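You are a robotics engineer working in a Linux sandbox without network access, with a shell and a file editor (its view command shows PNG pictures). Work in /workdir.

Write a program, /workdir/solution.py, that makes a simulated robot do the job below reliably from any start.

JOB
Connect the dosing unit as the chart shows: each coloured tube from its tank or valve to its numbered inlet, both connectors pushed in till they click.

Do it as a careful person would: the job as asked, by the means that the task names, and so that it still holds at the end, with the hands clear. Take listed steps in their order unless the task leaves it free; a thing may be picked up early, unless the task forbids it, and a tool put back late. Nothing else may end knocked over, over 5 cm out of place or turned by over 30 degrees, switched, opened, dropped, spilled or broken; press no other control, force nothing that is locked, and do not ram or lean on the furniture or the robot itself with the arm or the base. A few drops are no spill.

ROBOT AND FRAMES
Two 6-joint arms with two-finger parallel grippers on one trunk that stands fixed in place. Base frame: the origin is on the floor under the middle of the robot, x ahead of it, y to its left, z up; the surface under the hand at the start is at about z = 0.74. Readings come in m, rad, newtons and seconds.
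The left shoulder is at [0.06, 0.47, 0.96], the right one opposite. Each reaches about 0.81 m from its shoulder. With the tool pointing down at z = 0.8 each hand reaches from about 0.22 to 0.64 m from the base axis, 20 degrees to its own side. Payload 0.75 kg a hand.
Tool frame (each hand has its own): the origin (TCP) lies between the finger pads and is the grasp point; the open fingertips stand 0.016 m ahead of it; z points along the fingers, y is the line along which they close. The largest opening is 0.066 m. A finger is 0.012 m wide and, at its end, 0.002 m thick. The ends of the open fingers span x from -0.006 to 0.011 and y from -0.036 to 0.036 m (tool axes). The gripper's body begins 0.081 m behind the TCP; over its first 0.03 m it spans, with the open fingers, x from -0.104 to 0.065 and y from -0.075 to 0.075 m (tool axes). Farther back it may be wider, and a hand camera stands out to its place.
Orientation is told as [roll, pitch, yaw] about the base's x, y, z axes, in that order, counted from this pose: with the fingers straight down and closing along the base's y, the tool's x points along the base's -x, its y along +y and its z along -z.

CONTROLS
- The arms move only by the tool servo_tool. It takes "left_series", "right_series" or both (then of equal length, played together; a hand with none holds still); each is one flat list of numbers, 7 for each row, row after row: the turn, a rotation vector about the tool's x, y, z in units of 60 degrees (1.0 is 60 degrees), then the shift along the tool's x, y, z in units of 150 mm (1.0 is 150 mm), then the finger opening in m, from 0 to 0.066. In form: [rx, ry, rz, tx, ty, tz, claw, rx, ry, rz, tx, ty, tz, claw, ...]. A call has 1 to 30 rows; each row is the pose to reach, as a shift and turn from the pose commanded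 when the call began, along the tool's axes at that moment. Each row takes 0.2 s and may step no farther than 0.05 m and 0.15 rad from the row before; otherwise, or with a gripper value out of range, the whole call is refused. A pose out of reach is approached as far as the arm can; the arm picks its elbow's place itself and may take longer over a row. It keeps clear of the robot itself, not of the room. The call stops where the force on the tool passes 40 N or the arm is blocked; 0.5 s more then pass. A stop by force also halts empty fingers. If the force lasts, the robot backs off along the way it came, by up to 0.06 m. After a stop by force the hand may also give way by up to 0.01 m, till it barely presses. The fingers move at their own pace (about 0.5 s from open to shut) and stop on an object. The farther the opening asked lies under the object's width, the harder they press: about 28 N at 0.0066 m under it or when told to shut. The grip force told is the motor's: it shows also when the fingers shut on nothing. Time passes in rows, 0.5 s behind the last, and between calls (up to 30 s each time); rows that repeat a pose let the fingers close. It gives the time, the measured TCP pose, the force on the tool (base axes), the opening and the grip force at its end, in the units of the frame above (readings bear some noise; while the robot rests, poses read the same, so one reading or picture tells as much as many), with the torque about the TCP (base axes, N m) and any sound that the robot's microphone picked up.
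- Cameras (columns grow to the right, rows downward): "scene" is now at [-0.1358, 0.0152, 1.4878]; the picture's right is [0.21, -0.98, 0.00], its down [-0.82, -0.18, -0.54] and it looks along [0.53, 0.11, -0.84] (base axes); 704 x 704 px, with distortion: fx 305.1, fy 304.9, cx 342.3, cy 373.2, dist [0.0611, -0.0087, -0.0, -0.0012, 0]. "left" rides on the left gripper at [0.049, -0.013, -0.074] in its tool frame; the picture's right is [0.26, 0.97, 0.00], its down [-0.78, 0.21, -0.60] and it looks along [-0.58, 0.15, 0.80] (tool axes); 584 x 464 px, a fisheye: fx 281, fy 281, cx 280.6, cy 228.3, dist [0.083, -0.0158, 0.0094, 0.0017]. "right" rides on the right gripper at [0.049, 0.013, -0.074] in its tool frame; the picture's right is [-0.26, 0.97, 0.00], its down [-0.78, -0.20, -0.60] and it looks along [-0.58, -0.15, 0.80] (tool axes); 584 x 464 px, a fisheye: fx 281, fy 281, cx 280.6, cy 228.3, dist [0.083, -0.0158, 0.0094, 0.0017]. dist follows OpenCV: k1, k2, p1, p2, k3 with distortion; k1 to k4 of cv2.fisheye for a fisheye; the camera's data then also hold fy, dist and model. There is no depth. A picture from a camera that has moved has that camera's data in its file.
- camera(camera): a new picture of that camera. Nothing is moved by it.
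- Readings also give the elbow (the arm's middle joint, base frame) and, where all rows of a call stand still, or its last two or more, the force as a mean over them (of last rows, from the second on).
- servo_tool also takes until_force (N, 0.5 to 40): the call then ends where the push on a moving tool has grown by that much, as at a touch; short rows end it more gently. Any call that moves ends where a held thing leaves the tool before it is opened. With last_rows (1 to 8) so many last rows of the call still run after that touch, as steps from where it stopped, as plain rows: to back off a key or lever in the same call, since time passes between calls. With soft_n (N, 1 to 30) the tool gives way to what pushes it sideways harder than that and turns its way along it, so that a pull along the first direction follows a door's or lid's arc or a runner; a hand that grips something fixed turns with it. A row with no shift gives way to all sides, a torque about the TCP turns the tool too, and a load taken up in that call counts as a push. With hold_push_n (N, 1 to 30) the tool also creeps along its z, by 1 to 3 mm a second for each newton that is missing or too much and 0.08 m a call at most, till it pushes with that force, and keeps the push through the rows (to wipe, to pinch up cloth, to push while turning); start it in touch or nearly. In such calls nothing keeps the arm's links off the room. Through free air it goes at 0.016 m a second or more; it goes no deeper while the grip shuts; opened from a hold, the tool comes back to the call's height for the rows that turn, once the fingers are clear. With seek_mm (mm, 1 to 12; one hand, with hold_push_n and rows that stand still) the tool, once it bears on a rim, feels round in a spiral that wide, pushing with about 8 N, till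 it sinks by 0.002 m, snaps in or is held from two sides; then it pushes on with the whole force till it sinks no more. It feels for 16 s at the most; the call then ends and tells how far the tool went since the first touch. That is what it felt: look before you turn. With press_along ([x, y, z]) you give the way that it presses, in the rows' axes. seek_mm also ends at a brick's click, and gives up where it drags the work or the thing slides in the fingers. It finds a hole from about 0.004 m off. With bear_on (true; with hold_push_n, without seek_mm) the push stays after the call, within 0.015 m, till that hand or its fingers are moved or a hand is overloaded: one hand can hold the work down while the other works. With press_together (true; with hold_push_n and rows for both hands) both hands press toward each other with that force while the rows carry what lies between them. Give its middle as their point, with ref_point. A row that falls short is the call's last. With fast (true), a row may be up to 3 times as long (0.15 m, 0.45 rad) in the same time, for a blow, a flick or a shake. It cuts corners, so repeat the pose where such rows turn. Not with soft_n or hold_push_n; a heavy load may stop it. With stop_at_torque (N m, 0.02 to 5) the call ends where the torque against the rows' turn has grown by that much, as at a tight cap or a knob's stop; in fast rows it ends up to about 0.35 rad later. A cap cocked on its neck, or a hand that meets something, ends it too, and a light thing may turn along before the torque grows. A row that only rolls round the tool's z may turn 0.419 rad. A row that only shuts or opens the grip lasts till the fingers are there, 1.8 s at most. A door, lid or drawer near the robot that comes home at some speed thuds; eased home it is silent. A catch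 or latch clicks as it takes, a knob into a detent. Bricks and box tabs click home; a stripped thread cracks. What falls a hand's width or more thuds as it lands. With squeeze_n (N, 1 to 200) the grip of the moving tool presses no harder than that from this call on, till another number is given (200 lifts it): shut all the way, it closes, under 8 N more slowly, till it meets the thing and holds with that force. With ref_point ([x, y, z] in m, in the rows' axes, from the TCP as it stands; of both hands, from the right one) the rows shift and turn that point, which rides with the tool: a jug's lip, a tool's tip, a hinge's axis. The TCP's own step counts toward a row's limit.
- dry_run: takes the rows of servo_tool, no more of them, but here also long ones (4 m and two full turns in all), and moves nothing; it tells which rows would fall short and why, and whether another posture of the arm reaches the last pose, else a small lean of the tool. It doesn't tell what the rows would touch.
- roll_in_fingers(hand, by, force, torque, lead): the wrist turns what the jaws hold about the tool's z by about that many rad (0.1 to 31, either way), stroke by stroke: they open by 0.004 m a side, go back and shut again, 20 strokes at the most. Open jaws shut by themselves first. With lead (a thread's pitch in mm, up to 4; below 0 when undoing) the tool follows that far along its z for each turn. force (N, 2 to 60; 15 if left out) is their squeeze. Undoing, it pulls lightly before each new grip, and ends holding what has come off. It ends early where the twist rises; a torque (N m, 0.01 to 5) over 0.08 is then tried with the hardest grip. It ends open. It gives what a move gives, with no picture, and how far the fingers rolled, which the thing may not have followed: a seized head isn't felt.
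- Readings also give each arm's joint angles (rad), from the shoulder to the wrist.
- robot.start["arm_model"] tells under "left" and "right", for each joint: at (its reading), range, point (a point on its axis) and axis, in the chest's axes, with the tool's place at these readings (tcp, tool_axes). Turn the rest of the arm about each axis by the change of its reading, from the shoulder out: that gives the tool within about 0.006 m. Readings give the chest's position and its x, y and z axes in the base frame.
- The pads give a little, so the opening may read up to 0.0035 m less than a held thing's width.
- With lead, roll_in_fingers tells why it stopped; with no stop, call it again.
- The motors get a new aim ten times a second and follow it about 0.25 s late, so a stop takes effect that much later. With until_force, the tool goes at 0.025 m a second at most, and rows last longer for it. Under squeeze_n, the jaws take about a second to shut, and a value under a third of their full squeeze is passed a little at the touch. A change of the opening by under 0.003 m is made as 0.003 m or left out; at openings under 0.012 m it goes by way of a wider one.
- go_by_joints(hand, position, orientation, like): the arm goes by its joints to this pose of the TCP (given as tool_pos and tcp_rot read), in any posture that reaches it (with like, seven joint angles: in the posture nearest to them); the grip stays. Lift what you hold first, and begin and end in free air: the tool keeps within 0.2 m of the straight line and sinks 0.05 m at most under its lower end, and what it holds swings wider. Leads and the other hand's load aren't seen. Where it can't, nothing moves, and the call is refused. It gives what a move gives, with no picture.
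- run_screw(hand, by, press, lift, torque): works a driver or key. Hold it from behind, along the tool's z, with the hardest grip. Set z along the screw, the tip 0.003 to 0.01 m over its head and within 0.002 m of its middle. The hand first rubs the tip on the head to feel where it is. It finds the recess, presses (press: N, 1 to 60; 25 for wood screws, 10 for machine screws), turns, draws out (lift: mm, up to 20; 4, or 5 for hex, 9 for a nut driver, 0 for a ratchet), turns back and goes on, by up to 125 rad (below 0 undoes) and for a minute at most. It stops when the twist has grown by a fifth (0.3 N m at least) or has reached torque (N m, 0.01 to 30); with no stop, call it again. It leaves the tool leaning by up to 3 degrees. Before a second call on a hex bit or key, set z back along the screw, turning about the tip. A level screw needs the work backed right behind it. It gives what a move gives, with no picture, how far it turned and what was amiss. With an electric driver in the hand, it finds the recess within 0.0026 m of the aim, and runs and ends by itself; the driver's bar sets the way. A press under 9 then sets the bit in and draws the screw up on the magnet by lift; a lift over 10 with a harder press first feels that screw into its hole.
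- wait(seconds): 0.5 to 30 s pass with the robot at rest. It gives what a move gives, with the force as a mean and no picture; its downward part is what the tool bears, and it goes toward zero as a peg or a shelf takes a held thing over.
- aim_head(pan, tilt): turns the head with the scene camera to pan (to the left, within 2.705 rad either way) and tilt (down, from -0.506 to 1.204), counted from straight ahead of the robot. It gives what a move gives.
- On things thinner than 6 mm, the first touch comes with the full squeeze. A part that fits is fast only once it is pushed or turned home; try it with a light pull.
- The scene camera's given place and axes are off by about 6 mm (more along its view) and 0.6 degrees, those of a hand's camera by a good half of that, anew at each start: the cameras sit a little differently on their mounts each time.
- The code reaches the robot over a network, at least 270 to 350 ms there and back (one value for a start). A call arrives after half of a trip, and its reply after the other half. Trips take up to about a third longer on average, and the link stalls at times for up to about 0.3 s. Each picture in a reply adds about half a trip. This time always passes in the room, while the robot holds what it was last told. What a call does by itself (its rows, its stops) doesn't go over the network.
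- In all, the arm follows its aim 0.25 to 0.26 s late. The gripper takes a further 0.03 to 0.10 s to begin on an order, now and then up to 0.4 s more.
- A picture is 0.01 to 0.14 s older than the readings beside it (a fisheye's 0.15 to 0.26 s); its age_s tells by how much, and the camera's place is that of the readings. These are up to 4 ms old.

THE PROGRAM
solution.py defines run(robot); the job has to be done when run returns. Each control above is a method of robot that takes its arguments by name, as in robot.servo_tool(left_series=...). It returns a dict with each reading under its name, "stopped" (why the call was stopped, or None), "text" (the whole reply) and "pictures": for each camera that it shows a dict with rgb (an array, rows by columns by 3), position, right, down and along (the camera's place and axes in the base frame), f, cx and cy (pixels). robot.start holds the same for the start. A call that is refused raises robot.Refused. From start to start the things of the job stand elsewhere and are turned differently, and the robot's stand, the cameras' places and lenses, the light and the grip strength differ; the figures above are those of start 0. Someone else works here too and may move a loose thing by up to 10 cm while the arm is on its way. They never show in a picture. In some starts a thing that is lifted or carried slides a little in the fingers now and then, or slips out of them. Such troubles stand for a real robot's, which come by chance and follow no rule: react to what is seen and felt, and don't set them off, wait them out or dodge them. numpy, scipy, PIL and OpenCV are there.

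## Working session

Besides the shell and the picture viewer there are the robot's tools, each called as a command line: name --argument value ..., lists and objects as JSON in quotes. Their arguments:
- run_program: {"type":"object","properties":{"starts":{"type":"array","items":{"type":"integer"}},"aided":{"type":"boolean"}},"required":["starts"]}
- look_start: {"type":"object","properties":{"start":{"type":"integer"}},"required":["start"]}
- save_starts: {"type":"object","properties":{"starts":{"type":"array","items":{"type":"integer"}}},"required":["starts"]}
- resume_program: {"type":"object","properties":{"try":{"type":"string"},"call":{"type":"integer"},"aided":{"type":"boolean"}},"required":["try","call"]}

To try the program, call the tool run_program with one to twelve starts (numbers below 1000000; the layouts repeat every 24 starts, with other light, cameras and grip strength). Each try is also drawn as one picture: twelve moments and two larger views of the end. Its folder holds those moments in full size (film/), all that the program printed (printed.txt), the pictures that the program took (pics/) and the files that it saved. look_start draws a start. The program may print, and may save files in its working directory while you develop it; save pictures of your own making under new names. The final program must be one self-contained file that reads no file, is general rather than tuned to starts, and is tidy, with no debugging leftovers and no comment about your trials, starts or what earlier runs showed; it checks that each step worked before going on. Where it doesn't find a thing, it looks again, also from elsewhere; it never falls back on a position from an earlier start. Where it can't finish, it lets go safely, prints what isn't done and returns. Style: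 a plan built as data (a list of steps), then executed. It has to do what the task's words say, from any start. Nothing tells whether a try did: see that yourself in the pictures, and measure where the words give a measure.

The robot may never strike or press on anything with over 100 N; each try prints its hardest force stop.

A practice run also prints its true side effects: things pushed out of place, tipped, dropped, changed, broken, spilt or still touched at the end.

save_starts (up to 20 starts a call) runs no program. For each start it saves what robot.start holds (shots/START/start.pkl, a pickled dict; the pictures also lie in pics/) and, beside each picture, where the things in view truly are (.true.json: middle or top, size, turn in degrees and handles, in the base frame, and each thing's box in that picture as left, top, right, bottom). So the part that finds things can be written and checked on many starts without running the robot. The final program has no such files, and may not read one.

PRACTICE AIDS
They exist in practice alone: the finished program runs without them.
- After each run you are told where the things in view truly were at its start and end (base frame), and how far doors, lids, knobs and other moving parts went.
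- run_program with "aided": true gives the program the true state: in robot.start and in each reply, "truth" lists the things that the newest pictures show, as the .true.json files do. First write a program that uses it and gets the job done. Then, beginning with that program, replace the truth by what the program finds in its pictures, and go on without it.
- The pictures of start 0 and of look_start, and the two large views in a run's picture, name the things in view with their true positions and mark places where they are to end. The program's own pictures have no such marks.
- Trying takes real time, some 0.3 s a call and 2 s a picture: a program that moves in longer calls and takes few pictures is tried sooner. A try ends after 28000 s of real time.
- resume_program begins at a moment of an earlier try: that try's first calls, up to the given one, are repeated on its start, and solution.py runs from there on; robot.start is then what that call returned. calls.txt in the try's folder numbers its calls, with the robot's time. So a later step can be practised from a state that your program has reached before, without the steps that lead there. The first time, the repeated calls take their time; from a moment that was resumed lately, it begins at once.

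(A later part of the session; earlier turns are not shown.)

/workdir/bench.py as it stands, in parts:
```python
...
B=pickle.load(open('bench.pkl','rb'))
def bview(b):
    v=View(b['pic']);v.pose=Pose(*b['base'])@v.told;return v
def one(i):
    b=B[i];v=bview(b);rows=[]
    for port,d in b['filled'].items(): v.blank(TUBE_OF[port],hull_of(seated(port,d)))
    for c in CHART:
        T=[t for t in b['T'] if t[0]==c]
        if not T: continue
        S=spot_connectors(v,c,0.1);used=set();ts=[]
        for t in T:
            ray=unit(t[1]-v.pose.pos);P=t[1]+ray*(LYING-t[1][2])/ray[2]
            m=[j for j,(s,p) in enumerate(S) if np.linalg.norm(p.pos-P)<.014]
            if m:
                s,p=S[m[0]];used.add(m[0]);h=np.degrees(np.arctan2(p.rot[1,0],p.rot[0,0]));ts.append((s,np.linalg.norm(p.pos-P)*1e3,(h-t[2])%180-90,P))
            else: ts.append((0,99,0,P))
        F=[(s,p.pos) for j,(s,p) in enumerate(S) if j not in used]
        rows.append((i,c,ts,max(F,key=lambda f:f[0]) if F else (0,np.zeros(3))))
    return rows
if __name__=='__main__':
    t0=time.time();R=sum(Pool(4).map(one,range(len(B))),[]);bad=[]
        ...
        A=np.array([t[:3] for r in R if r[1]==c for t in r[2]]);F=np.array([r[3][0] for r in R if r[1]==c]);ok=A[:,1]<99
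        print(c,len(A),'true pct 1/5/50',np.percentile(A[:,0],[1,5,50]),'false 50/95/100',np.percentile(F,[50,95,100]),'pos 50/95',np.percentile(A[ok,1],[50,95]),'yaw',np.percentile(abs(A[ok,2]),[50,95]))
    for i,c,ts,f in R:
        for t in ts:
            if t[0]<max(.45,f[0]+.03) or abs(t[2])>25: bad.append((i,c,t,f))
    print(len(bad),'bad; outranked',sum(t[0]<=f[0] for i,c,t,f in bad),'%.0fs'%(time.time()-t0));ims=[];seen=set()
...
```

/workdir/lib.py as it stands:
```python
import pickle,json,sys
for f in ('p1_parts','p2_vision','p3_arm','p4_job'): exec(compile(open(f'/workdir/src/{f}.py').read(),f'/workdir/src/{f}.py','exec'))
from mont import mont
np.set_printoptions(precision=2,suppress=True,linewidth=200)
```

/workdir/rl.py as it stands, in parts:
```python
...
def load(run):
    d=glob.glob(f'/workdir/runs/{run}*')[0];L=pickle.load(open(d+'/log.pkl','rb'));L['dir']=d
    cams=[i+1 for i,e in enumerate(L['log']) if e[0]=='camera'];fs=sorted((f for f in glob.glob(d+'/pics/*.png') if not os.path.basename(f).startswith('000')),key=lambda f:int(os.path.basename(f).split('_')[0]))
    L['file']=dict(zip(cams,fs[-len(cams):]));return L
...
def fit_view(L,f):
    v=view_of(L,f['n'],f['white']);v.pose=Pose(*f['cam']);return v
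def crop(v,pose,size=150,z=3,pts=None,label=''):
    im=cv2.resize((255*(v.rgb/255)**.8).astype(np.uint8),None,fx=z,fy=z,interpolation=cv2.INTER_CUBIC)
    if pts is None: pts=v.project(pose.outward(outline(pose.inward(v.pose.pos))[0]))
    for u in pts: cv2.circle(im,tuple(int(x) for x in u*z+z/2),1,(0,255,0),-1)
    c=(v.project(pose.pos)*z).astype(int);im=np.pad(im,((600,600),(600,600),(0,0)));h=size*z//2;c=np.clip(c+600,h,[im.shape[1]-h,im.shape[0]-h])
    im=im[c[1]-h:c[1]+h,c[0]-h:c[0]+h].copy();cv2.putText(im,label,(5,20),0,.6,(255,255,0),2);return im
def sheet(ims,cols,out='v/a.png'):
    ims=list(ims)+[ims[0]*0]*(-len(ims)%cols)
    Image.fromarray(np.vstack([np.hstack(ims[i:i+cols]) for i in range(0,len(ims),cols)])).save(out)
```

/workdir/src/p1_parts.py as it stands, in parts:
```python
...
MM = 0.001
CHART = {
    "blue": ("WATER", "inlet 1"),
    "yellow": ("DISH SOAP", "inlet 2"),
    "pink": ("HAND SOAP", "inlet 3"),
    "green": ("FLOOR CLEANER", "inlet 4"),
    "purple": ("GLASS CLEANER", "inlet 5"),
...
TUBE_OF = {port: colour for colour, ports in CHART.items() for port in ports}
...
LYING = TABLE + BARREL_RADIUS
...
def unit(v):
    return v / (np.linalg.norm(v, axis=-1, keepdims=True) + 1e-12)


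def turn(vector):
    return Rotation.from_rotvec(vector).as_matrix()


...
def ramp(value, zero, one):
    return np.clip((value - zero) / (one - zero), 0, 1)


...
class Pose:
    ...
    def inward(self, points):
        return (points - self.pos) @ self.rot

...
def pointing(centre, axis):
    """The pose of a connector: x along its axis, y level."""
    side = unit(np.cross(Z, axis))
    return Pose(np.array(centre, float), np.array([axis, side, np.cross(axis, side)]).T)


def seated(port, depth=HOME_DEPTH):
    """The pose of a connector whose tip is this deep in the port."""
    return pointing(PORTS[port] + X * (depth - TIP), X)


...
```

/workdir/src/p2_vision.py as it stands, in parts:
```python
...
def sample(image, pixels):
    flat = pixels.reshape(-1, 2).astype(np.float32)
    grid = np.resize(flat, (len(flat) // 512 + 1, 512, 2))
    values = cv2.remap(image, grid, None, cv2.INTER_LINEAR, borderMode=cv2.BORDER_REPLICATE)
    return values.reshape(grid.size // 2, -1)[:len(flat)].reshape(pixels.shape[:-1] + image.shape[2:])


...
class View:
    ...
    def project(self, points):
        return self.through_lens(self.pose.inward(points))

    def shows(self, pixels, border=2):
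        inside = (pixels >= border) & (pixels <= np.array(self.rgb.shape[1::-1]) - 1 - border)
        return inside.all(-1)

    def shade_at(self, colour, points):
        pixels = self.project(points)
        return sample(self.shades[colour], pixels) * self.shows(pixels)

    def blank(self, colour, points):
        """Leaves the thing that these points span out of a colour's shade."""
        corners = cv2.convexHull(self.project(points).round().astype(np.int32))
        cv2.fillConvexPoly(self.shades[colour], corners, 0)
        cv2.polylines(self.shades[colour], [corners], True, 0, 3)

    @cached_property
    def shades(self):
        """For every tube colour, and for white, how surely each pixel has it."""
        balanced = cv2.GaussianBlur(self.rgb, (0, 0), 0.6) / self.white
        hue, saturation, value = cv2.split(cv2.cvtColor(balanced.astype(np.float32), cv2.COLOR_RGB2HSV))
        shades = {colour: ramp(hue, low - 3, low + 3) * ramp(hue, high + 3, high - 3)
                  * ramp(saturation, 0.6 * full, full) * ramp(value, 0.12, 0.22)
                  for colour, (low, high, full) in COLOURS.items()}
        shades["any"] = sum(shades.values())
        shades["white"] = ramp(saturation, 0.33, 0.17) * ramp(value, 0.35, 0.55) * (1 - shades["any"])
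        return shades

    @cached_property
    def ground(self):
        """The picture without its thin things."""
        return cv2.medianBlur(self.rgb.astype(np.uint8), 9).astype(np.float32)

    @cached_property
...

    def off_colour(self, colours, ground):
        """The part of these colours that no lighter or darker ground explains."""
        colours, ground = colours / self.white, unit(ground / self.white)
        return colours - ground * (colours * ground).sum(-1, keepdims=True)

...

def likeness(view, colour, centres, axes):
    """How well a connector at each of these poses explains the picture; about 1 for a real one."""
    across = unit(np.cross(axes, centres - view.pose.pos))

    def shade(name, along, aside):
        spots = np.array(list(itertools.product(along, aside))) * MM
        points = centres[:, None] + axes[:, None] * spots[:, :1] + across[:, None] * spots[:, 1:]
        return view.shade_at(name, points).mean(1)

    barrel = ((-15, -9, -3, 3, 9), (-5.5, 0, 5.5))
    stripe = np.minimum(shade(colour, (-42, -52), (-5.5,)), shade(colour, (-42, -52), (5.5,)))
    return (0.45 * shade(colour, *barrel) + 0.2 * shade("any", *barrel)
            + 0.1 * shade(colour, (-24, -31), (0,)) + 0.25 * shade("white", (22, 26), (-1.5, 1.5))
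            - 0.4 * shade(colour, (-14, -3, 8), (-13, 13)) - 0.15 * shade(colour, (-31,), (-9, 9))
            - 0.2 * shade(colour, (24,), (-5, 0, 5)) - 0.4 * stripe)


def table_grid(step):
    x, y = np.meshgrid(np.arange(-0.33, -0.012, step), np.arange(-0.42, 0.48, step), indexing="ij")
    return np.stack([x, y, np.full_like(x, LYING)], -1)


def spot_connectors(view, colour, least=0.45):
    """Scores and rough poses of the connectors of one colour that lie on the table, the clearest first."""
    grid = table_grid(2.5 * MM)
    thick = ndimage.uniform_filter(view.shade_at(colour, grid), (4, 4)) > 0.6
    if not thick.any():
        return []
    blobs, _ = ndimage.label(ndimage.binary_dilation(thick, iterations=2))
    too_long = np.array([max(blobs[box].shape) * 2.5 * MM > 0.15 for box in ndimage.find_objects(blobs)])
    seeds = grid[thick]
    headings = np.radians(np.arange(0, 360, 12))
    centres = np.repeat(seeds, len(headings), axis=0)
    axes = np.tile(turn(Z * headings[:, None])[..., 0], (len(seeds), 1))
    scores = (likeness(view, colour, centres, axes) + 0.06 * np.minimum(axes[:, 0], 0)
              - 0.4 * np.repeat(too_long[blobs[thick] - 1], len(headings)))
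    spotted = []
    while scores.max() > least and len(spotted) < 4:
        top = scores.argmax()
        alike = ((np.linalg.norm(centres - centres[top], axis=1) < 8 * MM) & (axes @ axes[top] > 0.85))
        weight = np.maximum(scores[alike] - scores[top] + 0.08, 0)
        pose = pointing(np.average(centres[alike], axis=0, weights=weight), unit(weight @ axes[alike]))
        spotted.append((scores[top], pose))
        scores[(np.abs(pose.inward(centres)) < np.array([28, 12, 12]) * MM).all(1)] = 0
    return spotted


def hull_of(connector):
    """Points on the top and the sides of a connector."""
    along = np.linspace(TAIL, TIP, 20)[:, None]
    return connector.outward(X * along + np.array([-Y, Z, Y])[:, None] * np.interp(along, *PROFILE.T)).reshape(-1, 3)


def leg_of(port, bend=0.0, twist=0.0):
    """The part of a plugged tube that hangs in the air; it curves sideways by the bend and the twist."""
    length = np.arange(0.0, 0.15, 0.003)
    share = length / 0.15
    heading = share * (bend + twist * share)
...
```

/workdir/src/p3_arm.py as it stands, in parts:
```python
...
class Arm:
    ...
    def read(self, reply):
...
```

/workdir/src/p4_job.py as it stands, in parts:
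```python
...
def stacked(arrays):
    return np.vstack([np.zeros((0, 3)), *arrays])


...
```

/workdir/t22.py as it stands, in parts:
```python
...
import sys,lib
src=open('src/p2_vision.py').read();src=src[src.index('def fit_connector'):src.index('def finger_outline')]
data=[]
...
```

View /workdir/v/a.png

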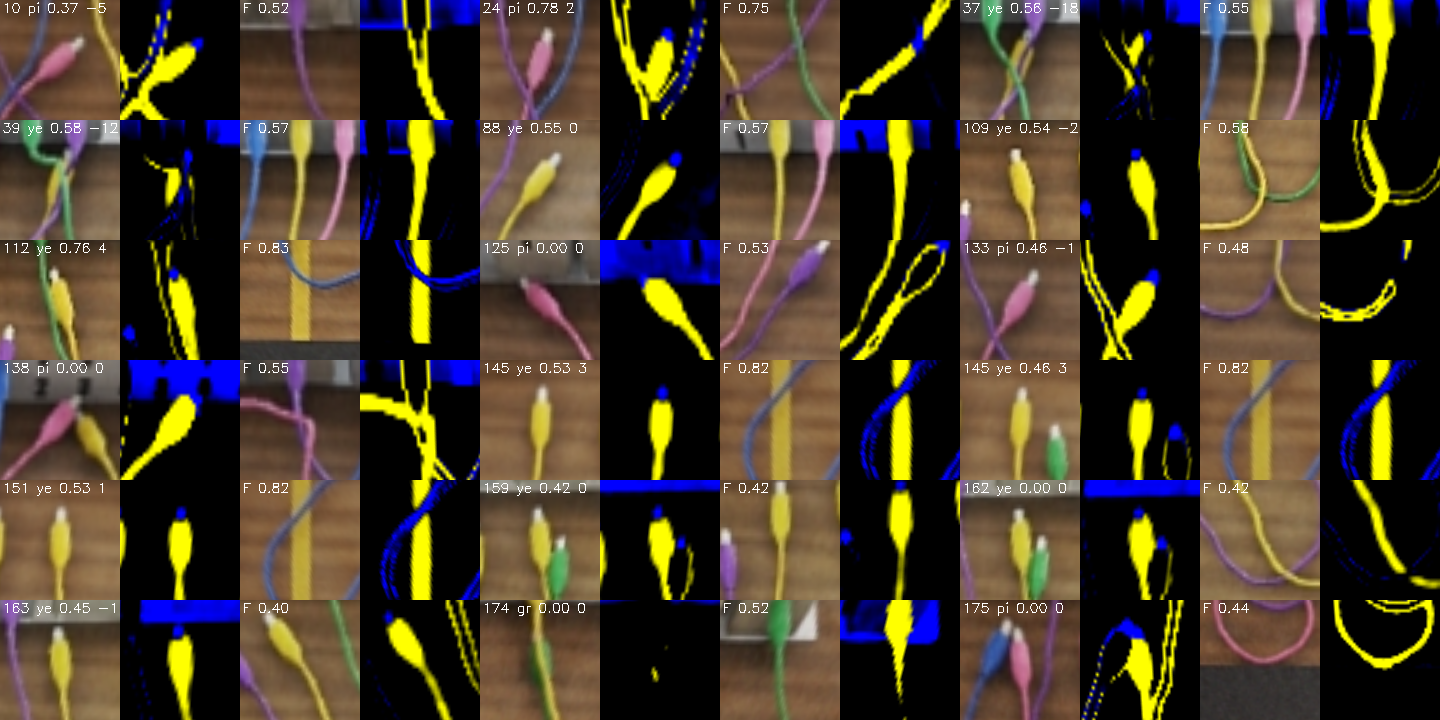

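```bash
cd /workdir
cat > t27.py <<'E'
# feature study for the detector
from bench import *
def tintmap(v):
    w=int(v.focal[0]*.035/np.linalg.norm(v.pose.pos-(-.1,0,LYING)))*2+1
    g=cv2.medianBlur(v.rgb.astype(np.uint8),w).astype(np.float32)
    return g
NAMES='hue any wide sides flank neck tube tip ahead tipc core'.split()
def feats(v,colour,centres,axes):
    across=unit(np.cross(axes,centres-v.pose.pos))
    def px(along,aside):
        a,b=np.meshgrid(np.array(along)*MM,np.array(aside)*MM)
        return v.project(centres[:,None,None]+axes[:,None,None]*a[...,None]+across[:,None,None]*b[...,None])
    bal=v.rgb/v.white
    st=(-13,-7.5,-2,3.5,9)
    g=v.g
    def tint(p):
        c=sample(bal,p).astype(float);return c-g*(c@g)[...,None]
    P=px(st,(-2.5,2.5));core=np.median(tint(P).reshape(len(centres),-1,3),1);k=core/((core**2).sum(1,keepdims=True)+1e-4)
    def fill(along,aside):
        return np.clip(1-np.linalg.norm(tint(px(along,aside))-core[:,None,None],axis=-1)/(np.linalg.norm(core,axis=1)+1e-3)[:,None,None],0,1)
    def sh(n,p): return sample(v.shades[n],p).mean((1,2))
    low=bal.min(-1);tipv=sample(low,px((20,24),(0,))).mean((1,2));bv=sample(low,P).mean((1,2))
    return np.stack([sh(colour,P),sh('any',P),fill(st,(-5.5,5.5)).min(1).mean(1),fill(st,(-5.5,5.5)).mean((1,2)),fill((-13,-2,9),(-13,13)).min(1).mean(1),
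      fill((-34,-44),(-6,6)).min(1).mean(1),fill((-22,-29),(0,)).mean((1,2)),sh('white',px((22,26),(-1.5,1.5))),fill((24,32),(-4,0,4)).mean((1,2)),ramp(tipv/np.maximum(bv,v.low),1.1,1.6),fill(st,(0,)).mean((1,2))],1)
def data(i):
    b=B[i];v=bview(b);out=[];grid=table_grid(2.5*MM)
    gr=np.median(sample(v.rgb,v.project(grid[::4,::4])).reshape(-1,3),0)/v.white;v.g=unit(gr);v.low=gr.min()
    for port,d in b['filled'].items(): v.blank(TUBE_OF[port],hull_of(seated(port,d)))
    for c in CHART:
        T=[t for t in b['T'] if t[0]==c]
        if not T: continue
        seeds=grid[ndimage.uniform_filter(v.shade_at(c,grid),(4,4))>.6]
        if not len(seeds): continue
        H=np.radians(np.arange(0,360,12));C=np.repeat(seeds,len(H),0);A=np.tile(turn(Z*H[:,None])[...,0],(len(seeds),1))
        keep=sample(v.shades[c],v.project(C[:,None]+A[:,None]*np.array([[-13],[9]])*MM)).sum(1)>.5;C,A=C[keep],A[keep]
        F=feats(v,c,C,A);lab=np.full(len(C),-1)
        for j,t in enumerate(T):
            ray=unit(t[1]-v.pose.pos);P=t[1]+ray*(LYING-t[1][2])/ray[2];h=np.radians((t[2]+180)%180-90);d=np.linalg.norm(C-P,axis=1);al=A@(np.cos(h),np.sin(h),0)
            lab[(d<.022)&(al>.6)&(lab<0)]=-2;lab[(d<.006)&(al>.97)]=j
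        out.append((i,c,len(T),F.astype(np.float32),lab.astype(np.int8),A[:,0].astype(np.float32)))
    return out
if __name__=='__main__':
    R=sum(Pool(2).map(data,range(len(B))),[]);pickle.dump(R,open('/tmp/feat.pkl','wb'));print(sum(len(r[3]) for r in R))
E
time python t27.py; cat > t28.py <<'E'
import pickle,numpy as np
from scipy.optimize import minimize
np.set_printoptions(precision=2,suppress=True,linewidth=200)
R=pickle.load(open('/tmp/feat.pkl','rb'));N='hue any wide sides flank neck tube tip ahead tipc core'.split()
def ev(w):
    P=[];Q=[];bad=[]
    for i,c,n,F,lab,ax in R:
        s=F@w+.06*np.minimum(ax,0);neg=np.where(lab==-1)[0];k=neg[s[neg].argmax()];Q.append(F[k])
        for j in range(n):
            p=np.where(lab==j)[0]
            if len(p): m=p[s[p].argmax()];P.append(F[m]);bad+=[(i,c[:2],round(float(s[m]),2),round(float(s[k]),2))] if s[m]<s[k]+.05 else []
            else: bad.append((i,c[:2],0,0))
    return np.array(P),np.array(Q),bad
def train(mask):
    w=np.array([.3,.1,.3,0,-.2,-.2,.1,.1,-.2,.1,0])*mask;QQ=[]
    for it in range(4):
        P,Q,bad=ev(w);QQ.append(Q);Qa=np.vstack(QQ)
        f=minimize(lambda x:np.logaddexp(0,-(P@(x[1:]*mask)+x[0])).mean()+np.logaddexp(0,Qa@(x[1:]*mask)+x[0]).mean()+3e-4*(x[1:]**2).sum(),np.zeros(len(w)+1))
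        w=f.x[1:]*mask;w=w/np.median(P@w)
    P,Q,bad=ev(w);print(dict((n,round(float(x),2)) for n,x in zip(N,w) if x),np.percentile(P@w,[.5,2,10]),np.percentile(Q@w,[50,95,99,100]),len(bad));return w,bad,P,Q
w,bad,P,Q=train(np.ones(11));print(bad);print(P.mean(0),Q.mean(0))
for drop in (['any','sides','core'],['any','sides','core','tip'],['any','sides','core','tipc'],['any','wide','core','flank']):
    w,bad,P,Q=train(np.array([n not in drop for n in N],float))
E
time python t28.py
```

```text
12054496
{'hue': 0.05, 'any': 0.06, 'wide': 0.33, 'sides': 0.1, 'flank': -0.11, 'neck': 0.01, 'tube': 0.05, 'tip': 0.22, 'ahead': -0.2, 'tipc': 0.21, 'core': 0.17} [0.71 0.85 0.94] [0.69 0.89 1.   1.02] 35
[(37, 'ye', 0, 0), (39, 'ye', 0.58, 0.65), (50, 'ye', 0.8, 0.91), (51, 'ye', 0.74, 0.75), (53, 'ye', 0.68, 0.75), (64, 'ye', 0.98, 0.93), (69, 'ye', 0.98, 0.93), (115, 'ye', 0.89, 0.89), (116, 'ye', 0.88, 0.91), (145, 'ye', 0.97, 0.96), (145, 'ye', 0.95, 0.96), (146, 'ye', 0.97, 0.96), (146, 'ye', 0.97, 0.96), (147, 'ye', 0.57, 0.96), (147, 'ye', 0.97, 0.96), (148, 'ye', 0.57, 0.96), (148, 'ye', 0.98, 0.96), (149, 'ye', 0.57, 0.96), (149, 'ye', 0.98, 0.96), (150, 'ye', 0.98, 0.96), (150, 'ye', 0.97, 0.96), (151, 'ye', 0.98, 0.97), (151, 'ye', 0.99, 0.97), (152, 'ye', 0.99, 1.01), (152, 'ye', 0.99, 1.01), (155, 'ye', 0, 0), (174, 'gr', 0, 0), (175, 'gr', 0, 0), (176, 'gr', 0, 0), (177, 'gr', 0, 0), (178, 'gr', 0, 0), (179, 'gr', 0, 0), (180, 'gr', 0, 0), (202, 'pu', 0.73, 0.68), (203, 'pu', 0.73, 0.68)]
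[0.99 0.99 0.75 0.8  0.08 0.09 0.77 0.92 0.15 0.96 0.93] [0.89 0.93 0.59 0.7  0.08 0.09 0.53 0.4  0.23 0.64 0.84]
{'hue': 0.15, 'wide': 0.51, 'flank': -0.16, 'neck': 0.0, 'tube': 0.09, 'tip': 0.23, 'ahead': -0.23, 'tipc': 0.23} [0.71 0.83 0.92] [0.65 0.88 1.   1.02] 31
{'hue': 0.13, 'wide': 0.68, 'flank': -0.14, 'neck': -0.08, 'tube': 0.15, 'ahead': -0.39, 'tipc': 0.31} [0.68 0.84 0.9 ] [0.73 0.91 1.01 1.03] 43
{'hue': 0.21, 'wide': 0.5, 'flank': -0.1, 'neck': -0.04, 'tube': 0.1, 'tip': 0.42, 'ahead': -0.31} [0.56 0.78 0.93] [0.64 0.89 1.   1.03] 45
{'hue': 0.19, 'sides': 0.42, 'neck': 0.02, 'tube': 0.11, 'tip': 0.23, 'ahead': -0.18, 'tipc': 0.2} [0.72 0.85 0.92] [0.69 0.9  1.02 1.05] 49
real	1m14.908s
user	2m19.673s
sys	0m3.955s

real	0m6.096s
user	0m11.362s
sys	0m0.243s
```

```bash
cd /workdir && cat > t29.py <<'E'
from t27 import *
w=np.array([.15,0,.5,0,-.16,0,.1,.23,-.23,.23,0])
ims=[]
for i,c in [(50,'yellow'),(53,'yellow'),(64,'yellow'),(115,'yellow'),(145,'yellow'),(147,'yellow'),(152,'yellow'),(155,'yellow'),(202,'purple'),(24,'pink')]:
    b=B[i];v=bview(b);grid=table_grid(2.5*MM)
    gr=np.median(sample(v.rgb,v.project(grid[::4,::4])).reshape(-1,3),0)/v.white;v.g=unit(gr);v.low=gr.min()
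    for port,d in b['filled'].items(): v.blank(TUBE_OF[port],hull_of(seated(port,d)))
    seeds=grid[ndimage.uniform_filter(v.shade_at(c,grid),(4,4))>.6];H=np.radians(np.arange(0,360,12));C=np.repeat(seeds,len(H),0);A=np.tile(turn(Z*H[:,None])[...,0],(len(seeds),1))
    F=feats(v,c,C,A);s=F@w+.06*np.minimum(A[:,0],0);col=[]
    for k in range(3):
        j=s.argmax();P=C[j];x,y=np.meshgrid(np.arange(.06,-.06,-.0007),np.arange(.05,-.05,-.0007),indexing='ij');g=P+np.stack([x,y,0*x],-1)
        im=sample(v.rgb,v.project(g)).astype(np.uint8);cv2.putText(im,'%d %.2f'%(i,s[j]),(2,12),0,.45,(255,255,255),1);m=np.array([71,86]);cv2.line(im,tuple(m),tuple((m-A[j][[1,0]]*35).astype(int)),(0,0,0),1);col.append(im)
        s[np.linalg.norm(C-P,axis=1)<.025]=-1
    ims.append(np.hstack(col))
sheet(ims,3)
E
python t29.py
```

```text
(no output)
```

View /workdir/v/a.png

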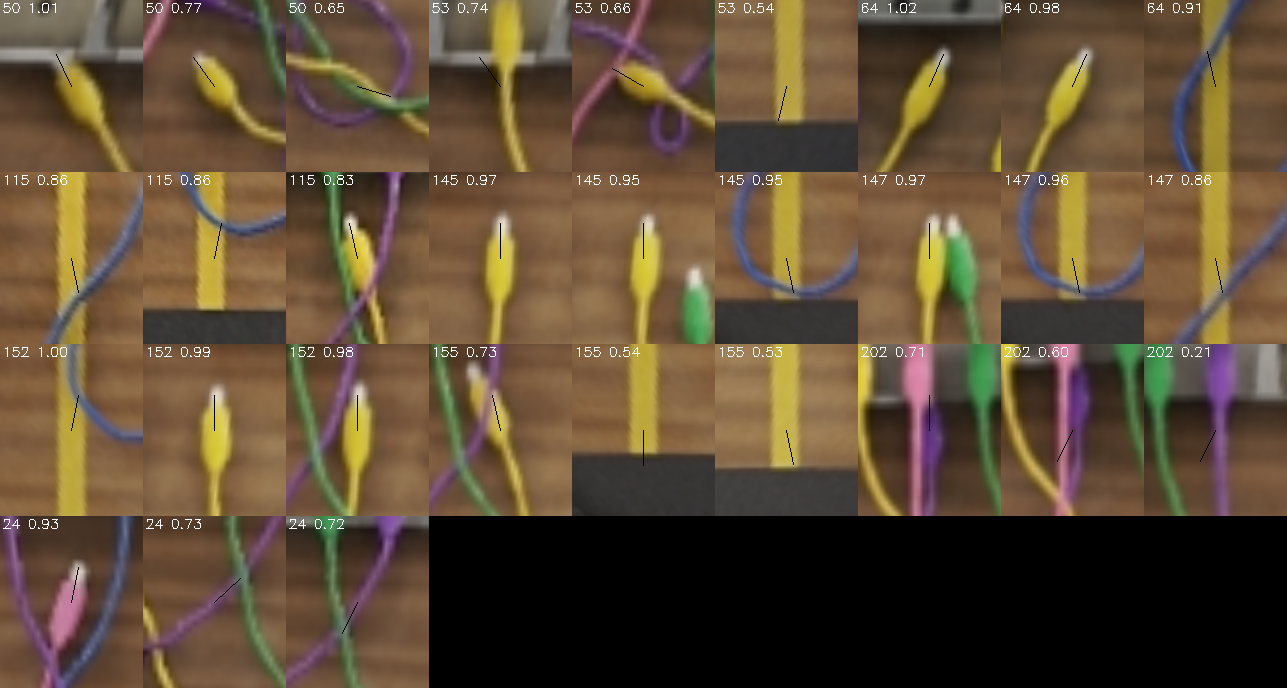

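```bash
cd /workdir && python - <<'E'
p='src/p2_vision.py';s=open(p).read()
old=s[s.index("def likeness("):s.index("def hull_of(")]
new='''def table_grid(step):
    x, y = np.meshgrid(np.arange(-0.33, -0.012, step), np.arange(-0.42, 0.48, step), indexing="ij")
    return np.stack([x, y, np.full_like(x, LYING)], -1)


def likeness(view, colour, centres, axes):
    """How well a connector at each of these poses explains the picture; about 1 for a real one.

    Also gives how much like a stripe of tape it goes on behind.
    """
    across = unit(np.cross(axes, centres - view.pose.pos))
    lowest = (view.rgb / view.white).min(-1)

    def seen(image, along, aside):
        along, aside = (steps[..., None] * MM for steps in np.meshgrid(along, aside))
        return sample(image, view.project(centres[:, None, None] + axes[:, None, None] * along + across[:, None, None] * aside))

    def fill(along, aside):
        """How far places on both sides of the axis have the barrel's own tint."""
        return ramp(np.linalg.norm(seen(view.table_tints, along, (-aside, aside)) - tint, axis=-1),
                    np.linalg.norm(tint, axis=-1) + 1e-3, 0).min(1)

    barrel = (-13, -7.5, -2, 3.5, 9)
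    core = (barrel, (-2.5, 2.5))
    tint = np.median(seen(view.table_tints, *core), axis=(1, 2), keepdims=True)
    paler = seen(lowest, (20, 24), 0).mean((1, 2)) / np.maximum(seen(lowest, *core).mean((1, 2)), (view.table / view.white).min())
    FEAT.append(np.stack([seen(view.shades[colour], *core).mean((1, 2)),fill(barrel, 5.5).mean(1),fill((-13, -2, 9), 13).mean(1),fill((-22, -29), 0).mean(1),fill((24, 32), 0).mean(1),seen(view.shades["white"], (22, 26), (-1.5, 1.5)).mean((1, 2)),ramp(paler, 1.1, 1.6),fill((-38, -48), 0).mean(1),fill((-36, -44), 6).mean(1)],1))  #DBG
    return FEAT[-1] @ WEIGHTS, np.median(fill((-40, -55, -70, -85), 5), axis=1)


def spot_connectors(view, colour, least):
    """Scores and rough poses of the connectors of one colour that lie on the table, the clearest first."""
    grid = table_grid(2.5 * MM)
    seeds = grid[ndimage.uniform_filter(view.shade_at(colour, grid), (4, 4)) > 0.6]
    if not len(seeds):
        return []
    headings = np.radians(np.arange(0, 360, 12))
    centres = np.repeat(seeds, len(headings), axis=0)
    axes = np.tile(turn(Z * headings[:, None])[..., 0], (len(seeds), 1))
    scores, stripes = likeness(view, colour, centres, axes)
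    stripes = np.repeat(stripes.reshape(len(seeds), -1).max(1), len(headings))
    scores += 0.06 * np.minimum(axes[:, 0], 0) - 0.4 * ramp(stripes, 0.35, 0.6)
    FEAT.append((centres,axes,stripes))  #DBG
    spotted = []
    while scores.max() > least and len(spotted) < 4:
        top = scores.argmax()
        alike = ((np.linalg.norm(centres - centres[top], axis=1) < 8 * MM) & (axes @ axes[top] > 0.85))
        weight = np.maximum(scores[alike] - scores[top] + 0.08, 0)
        pose = pointing(np.average(centres[alike], axis=0, weights=weight), unit(weight @ axes[alike]))
        spotted.append((scores[top], pose))
        scores[(np.abs(pose.inward(centres)) < np.array([28, 12, 12]) * MM).all(1)] = 0
    return spotted

FEAT=[];WEIGHTS=np.array([.15,.5,-.16,.1,-.23,.23,.23,0,0])  #DBG

'''
s=s.replace(old,new)
s=s.replace('''    def off_colour(self''','''    @cached_property
    def table(self):
        pixels = self.project(table_grid(10 * MM))
        return np.median(sample(self.rgb, pixels[self.shows(pixels)]), axis=0)

    @cached_property
    def table_tints(self):
        return self.off_colour(self.rgb, self.table)

    def off_colour(self''')
open(p,'w').write(s)
E
cat > t27.py <<'E'
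from bench import *
def data(i):
    b=B[i];v=bview(b);out=[]
    for port,d in b['filled'].items(): v.blank(TUBE_OF[port],stacked([hull_of(seated(port,d)),hull_of(seated(port,-.01))]))
    for c in CHART:
        T=[t for t in b['T'] if t[0]==c]
        if not T: continue
        FEAT.clear();spot_connectors(v,c,5)
        if not FEAT: continue
        F,(C,A,st)=FEAT;F=np.c_[F,ramp(st,.35,.6)];lab=np.full(len(C),-1)
        for j,t in enumerate(T):
            ray=unit(t[1]-v.pose.pos);P=t[1]+ray*(LYING-t[1][2])/ray[2];h=np.radians((t[2]+180)%180-90);d=np.linalg.norm(C-P,axis=1);al=A@(np.cos(h),np.sin(h),0)
            lab[(d<.022)&(al>.6)&(lab<0)]=-2;lab[(d<.007)&(al>.96)]=j
        k=(F[:,:-1]@WEIGHTS>.3)|(lab>=0)
        out.append((i,c,len(T),F[k].astype(np.float32),lab[k].astype(np.int8),A[k,0].astype(np.float32)))
    return out
if __name__=='__main__':
    R=sum(Pool(2).map(data,range(len(B))),[]);pickle.dump(R,open('/tmp/feat.pkl','wb'));print(sum(len(r[3]) for r in R))
E
time python t27.py; python - <<'E'
s=open('t28.py').read()
s=s.replace("N='hue any wide sides flank neck tube tip ahead tipc core'","N='hue wide flank collar ahead tip tipc tube neck stripe'").replace("[.3,.1,.3,0,-.2,-.2,.1,.1,-.2,.1,0]","[.15,.5,-.16,.1,-.23,.23,.23,0,0,-.3]").replace("np.ones(11)","np.ones(10)")
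s=s[:s.index('for drop')]+'''for w in ([.15,.5,-.15,.1,-.25,.2,.2,0,0,-.4],[.2,.5,-.15,.05,-.25,.2,.2,.05,0,-.4]):
    P,Q,bad=ev(np.array(w));print(np.percentile(P@w,[.5,2,10]),np.percentile(Q@w,[50,95,99,100]),bad)
'''
open('t28.py','w').write(s)
E
python t28.py
```

```text
5757746
real	1m39.172s
user	3m9.118s
sys	0m4.818s
Traceback (most recent call last):
  File "/workdir/t28.py", line 21, in <module>
    w,bad,P,Q=train(np.ones(10));print(bad);print(P.mean(0),Q.mean(0))
              ~~~~~^^^^^^^^^^^^^
  File "/workdir/t28.py", line 17, in train
    P,Q,bad=ev(w);QQ.append(Q);Qa=np.vstack(QQ)
            ~~^^^
  File "/workdir/t28.py", line 8, in ev
    s=F@w+.06*np.minimum(ax,0);neg=np.where(lab==-1)[0];k=neg[s[neg].argmax()];Q.append(F[k])
                                                              ~~~~~~~~~~~~~^^
ValueError: attempt to get argmax of an empty sequence
```

```bash
cd /workdir && sed -i 's/neg=np.where(lab==-1)\[0\];/neg=np.where(lab==-1)[0]\n        if not len(neg): continue\n        /' t28.py && python t28.py
```

```text
{'hue': 0.15, 'wide': 0.51, 'flank': -0.14, 'collar': 0.04, 'ahead': -0.23, 'tip': 0.2, 'tipc': 0.24, 'tube': 0.18, 'neck': -0.12, 'stripe': -0.15} [0.64 0.81 0.92] [0.64 0.85 1.01 1.02] 26
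[(37, 'ye', 0.39, 0.6), (50, 'ye', 0.8, 0.88), (50, 'pu', 0.79, 0.76), (69, 'ye', 0.96, 0.92), (70, 'ye', 0.93, 0.91), (116, 'ye', 0.89, 0.94), (145, 'ye', 0.98, 0.95), (145, 'ye', 0.97, 0.95), (146, 'ye', 0.98, 0.95), (146, 'ye', 0.99, 0.95), (147, 'ye', 0.5, 0.95), (147, 'ye', 0.98, 0.95), (148, 'ye', 0.51, 0.95), (148, 'ye', 0.99, 0.95), (149, 'ye', 0.49, 0.95), (149, 'ye', 0.99, 0.95), (150, 'ye', 0.98, 0.95), (150, 'ye', 0.99, 0.95), (151, 'ye', 0.99, 0.96), (151, 'ye', 0.98, 0.96), (152, 'ye', 0.99, 1.02), (152, 'ye', 0.98, 1.02), (155, 'ye', 0.24, 0.77), (179, 'gr', 0, 0), (180, 'gr', 0, 0), (206, 'pu', 0.77, 0.72)]
[0.99 0.74 0.08 0.78 0.17 0.9  0.95 0.46 0.09 0.01] [0.83 0.53 0.08 0.59 0.21 0.37 0.68 0.38 0.09 0.03]
[0.48 0.73 0.86] [0.58 0.81 0.89 0.92] [(37, 'ye', 0.37, 0.53), (50, 'ye', 0.73, 0.85), (50, 'pu', 0.66, 0.62), (115, 'ye', 0.78, 0.74), (116, 'ye', 0.77, 0.83), (147, 'ye', 0.48, 0.84), (148, 'ye', 0.48, 0.84), (149, 'ye', 0.47, 0.84), (152, 'ye', 0.92, 0.92), (152, 'ye', 0.94, 0.92), (155, 'ye', 0.21, 0.63), (179, 'gr', 0, 0), (180, 'gr', 0, 0), (202, 'pu', 0.43, 0.44), (203, 'pu', 0.42, 0.46), (204, 'pu', 0.66, 0.62), (206, 'pu', 0.69, 0.7)]
[0.5  0.77 0.89] [0.61 0.83 0.93 0.95] [(37, 'ye', 0.4, 0.54), (50, 'ye', 0.78, 0.89), (116, 'ye', 0.84, 0.87), (147, 'ye', 0.5, 0.88), (148, 'ye', 0.51, 0.88), (149, 'ye', 0.49, 0.88), (152, 'ye', 0.95, 0.95), (152, 'ye', 0.97, 0.95), (155, 'ye', 0.24, 0.67), (179, 'gr', 0, 0), (180, 'gr', 0, 0), (202, 'pu', 0.47, 0.47), (203, 'pu', 0.44, 0.49), (206, 'pu', 0.73, 0.73)]
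```

```bash
cd /workdir && python - <<'E'
p='src/p2_vision.py';s=open(p).read()
old=s[s.index("def likeness("):s.index("def hull_of(")]
new='''def likeness(view, colour, centres, axes):
    """How well a connector at each of these poses explains the picture; about 1 for a real one."""
    across = unit(np.cross(axes, centres - view.pose.pos))
    lowest = (view.rgb / view.white).min(-1)

    def seen(image, along, aside):
        along, aside = (steps[..., None] * MM for steps in np.meshgrid(along, aside))
        return sample(image, view.project(centres[:, None, None] + axes[:, None, None] * along + across[:, None, None] * aside))

    def mean(image, along, aside):
        return seen(image, along, aside).mean((1, 2))

    def fill(along, aside):
        """How nearly the places on both sides of the axis have the barrel's own tint."""
        unlike = np.linalg.norm(seen(view.table_tints, along, np.unique([-aside, aside])) - tint, axis=-1)
        return ramp(unlike, np.linalg.norm(tint, axis=-1) + 1e-3, 0).min(1).mean(1)

    barrel = (-13, -7.5, -2, 3.5, 9)
    core = (barrel, (-2.5, 2.5))
    tint = np.median(seen(view.table_tints, *core), axis=(1, 2), keepdims=True)
    paler = mean(lowest, (20, 24), 0) / np.maximum(mean(lowest, *core), (view.table / view.white).min())
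    return (0.15 * mean(view.shades[colour], *core) + 0.5 * fill(barrel, 5.5) - 0.15 * fill((-13, -2, 9), 13)
            + 0.2 * fill((-26, -38, -48), 0) - 0.12 * fill((-36, -44), 6) - 0.23 * fill((24, 32), 0)
            + 0.2 * mean(view.shades["white"], (22, 26), (-1.5, 1.5)) + 0.23 * ramp(paler, 1.1, 1.6))


def spot_connectors(view, colour, least):
    """Scores and rough poses of the connectors of one colour that lie on the table, the clearest first."""
    grid = table_grid(2.5 * MM)
    shade = view.shade_at(colour, grid)
    thick = ndimage.uniform_filter(shade, 4) > 0.5
    if not thick.any():
        return []
    tape = ndimage.maximum_filter(ndimage.uniform_filter(ndimage.minimum_filter(shade, (1, 5)), (60, 1)) > 0.55, (61, 13))
    headings = np.radians(np.arange(0, 360, 12))
    centres = np.repeat(grid[thick], len(headings), axis=0)
    axes = np.tile(turn(Z * headings[:, None])[..., 0], (thick.sum(), 1))
    scores = 0.06 * np.minimum(axes[:, 0], 0) - 0.4 * np.repeat(tape[thick], len(headings))
    along = sum(view.shade_at(colour, centres + axes * step * MM) for step in (-13, -6, 9)) > 1.2
    scores[along] += likeness(view, colour, centres[along], axes[along])
    spotted = []
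    while scores.max() > least and len(spotted) < 4:
        top = scores.argmax()
        alike = ((np.linalg.norm(centres - centres[top], axis=1) < 8 * MM) & (axes @ axes[top] > 0.85))
        weight = np.maximum(scores[alike] - scores[top] + 0.08, 0)
        pose = pointing(np.average(centres[alike], axis=0, weights=weight), unit(weight @ axes[alike]))
        spotted.append((scores[top], pose))
        scores[(np.abs(pose.inward(centres)) < np.array([28, 12, 12]) * MM).all(1)] = 0
    return spotted


'''
s=s.replace(old,new);open(p,'w').write(s)
s=open('bench.py').read()
s=s.replace("v.blank(TUBE_OF[port],hull_of(seated(port,d)))","v.blank(TUBE_OF[port],stacked([hull_of(seated(port,d)),hull_of(seated(port,-.01))]))").replace("max(.45,","max(.7,").replace('Pool(4)','Pool(2)')
open('bench.py','w').write(s)
E
python bench.py
```

```text
blue 199 true pct 1/5/50 [0.61 0.71 0.99] false 50/95/100 [0.52 0.64 0.65] pos 50/95 [2.62 4.75] yaw [1. 4.]
yellow 230 true pct 1/5/50 [0.   0.55 0.93] false 50/95/100 [0.57 0.74 0.86] pos 50/95 [3.39 7.24] yaw [2.   7.47]
pink 216 true pct 1/5/50 [0.84 0.88 0.96] false 50/95/100 [0.56 0.7  0.74] pos 50/95 [2.63 4.12] yaw [2. 5.]
green 192 true pct 1/5/50 [0.   0.59 0.99] false 50/95/100 [0.48 0.62 0.65] pos 50/95 [2.47 3.95] yaw [2. 4.]
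purple 215 true pct 1/5/50 [0.76 0.92 0.99] false 50/95/100 [0.47 0.63 0.83] pos 50/95 [2.72 4.19] yaw [1.15 5.3 ]
77 bad; outranked 25 76s
22
```

View /workdir/v/a.png

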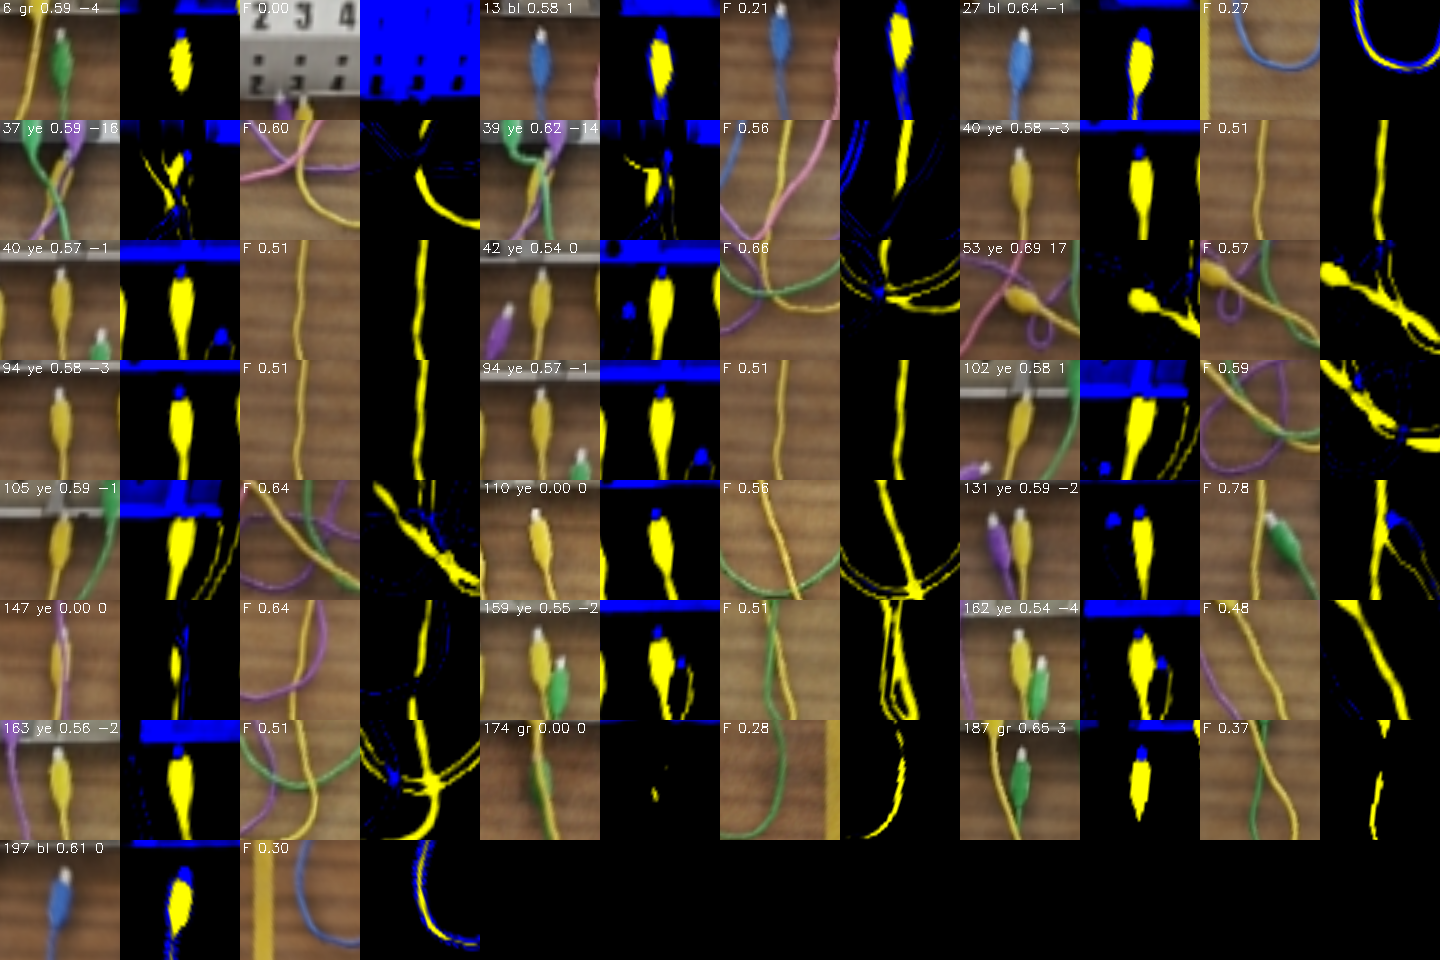

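```bash
cd /workdir && python - <<'E'
p='src/p2_vision.py';s=open(p).read()
s=s.replace('''    tape = ndimage.maximum_filter(ndimage.uniform_filter(ndimage.minimum_filter(shade, (1, 5)), (60, 1)) > 0.55, (61, 13))
''','''    wide = ndimage.minimum_filter(shade, (1, 5))
    tape = ndimage.maximum_filter(ndimage.uniform_filter(wide, (80, 1), mode="constant") > 0.6, (101, 13))
''').replace("mean(lowest, (20, 24), 0)","mean(lowest, (22, 26), 0)").replace("fill((24, 32), 0)","fill((25, 33), 0)")
open(p,'w').write(s)
s=open('bench.py').read()
s=s.replace("(h-t[2])%180-90,P))","(h-t[2])%180-90,P,*p.inward(P)[:2]*1e3))").replace("(0,99,0,P)","(0,99,0,P,0,0)").replace("'yaw',np","'bias',np.median([t[4:] for r in R if r[1]==c for t in r[2]],0),'yaw',np")
open('bench.py','w').write(s)
E
python bench.py
```

```text
blue 199 true pct 1/5/50 [0.84 0.95 1.01] false 50/95/100 [0.5  0.66 0.66] pos 50/95 [2.45 4.3 ] bias [-2.22 -0.42] yaw [1.01 3.99]
yellow 230 true pct 1/5/50 [0.   0.79 0.96] false 50/95/100 [0.59 0.75 0.86] pos 50/95 [3.37 7.28] bias [-2.98 -0.54] yaw [2.   7.46]
pink 216 true pct 1/5/50 [0.8  0.86 0.96] false 50/95/100 [0.57 0.7  0.78] pos 50/95 [1.89 2.94] bias [-1.59 -0.15] yaw [2.   5.75]
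green 192 true pct 1/5/50 [0.   0.86 1.  ] false 50/95/100 [0.5  0.62 0.67] pos 50/95 [2.3  3.72] bias [-1.8   0.93] yaw [2. 4.]
purple 215 true pct 1/5/50 [0.75 0.92 1.  ] false 50/95/100 [0.48 0.65 0.84] pos 50/95 [2.54 3.99] bias [-2.2   0.23] yaw [1.35 5.21]
14 bad; outranked 9 71s
5
```

View /workdir/v/a.png

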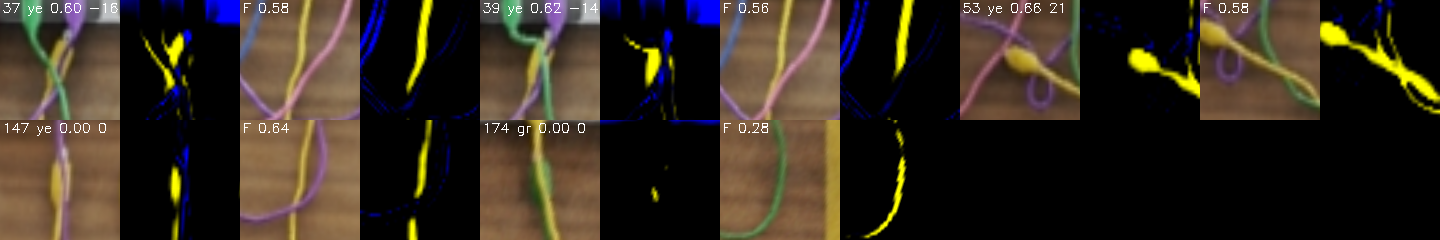

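```bash
cd /workdir && sed -i 's/barrel = (-13, -7.5, -2, 3.5, 9)/barrel = (-11, -5.5, 0, 5.5, 11)/' src/p2_vision.py; grep -A5 'call 415\|call 491' runs/022_start25/debug.txt | cut -c1-150 | grep -v '== call'; python - <<'E'
from rl import *
ims=[]
for run,rng in (('022_start25',[(416,424),(492,496)]),('022_start28',[(230,239),(281,290),(452,463)])):
    L=load(run)
    for f in L['fits']:
        if f['tag']=='sight' and any(a<=f['n']<=b for a,b in rng):
            v=fit_view(L,f);ims.append(crop(v,Pose(*f['pose']),130,2,label='%d q%.2f'%(f['n'],f['q'])))
sheet(ims[:15],5)
E
```

```text
== MOVE yel(-61,-62,8) i2 r P12 L0/0 c9.0 k3.8 CAGED TO(-91,-30)
  #418 sight q0.85 m2 at [-65.2 -63.9 -39.4] ax [14.2 -1.6] hand [ 2.6 -1.5 72.6] 13.5 ERR [ 0.7  0.1 -1.4] yaw -0.7 tilt 0
  #420 sight q0.78 m0 at [-64.6 -59.2 -37.8] ax [18.8 -0.6] hand [-0.6  3.4 34.2] 11.5 ERR [ 0.3 -0.2  0.2] yaw 0.1 tilt 0
  #422 sight q0.12 m0 at [-65.6 -52.2 -34. ] ax [26.5  3.9] hand [ 3.9  6.4 19.3] 8.6 ERR [-4.7 -5.2  4. ] yaw -1.4 tilt 0
  !! SETBACK the yellow connector is not where it was seen
--
== MOVE yel(-58,-47,24) i2 r P12 L0/0 c9.8 k3.8 CAGED TO(-88,-25)
  #494 sight q0.49 m1 at [-59.7 -48.1 -41.3] ax [20.4 -7.5] hand [ 0.1  0.5 75.9] 19.7 ERR [ 2.2 -1.1 -3.3] yaw -4.9 tilt 0
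  !! SETBACK the yellow connector is not where it was seen
== MOVE yel(-190,-98,14) i2 l P18 L-20/0 c3.6 k0.0
```

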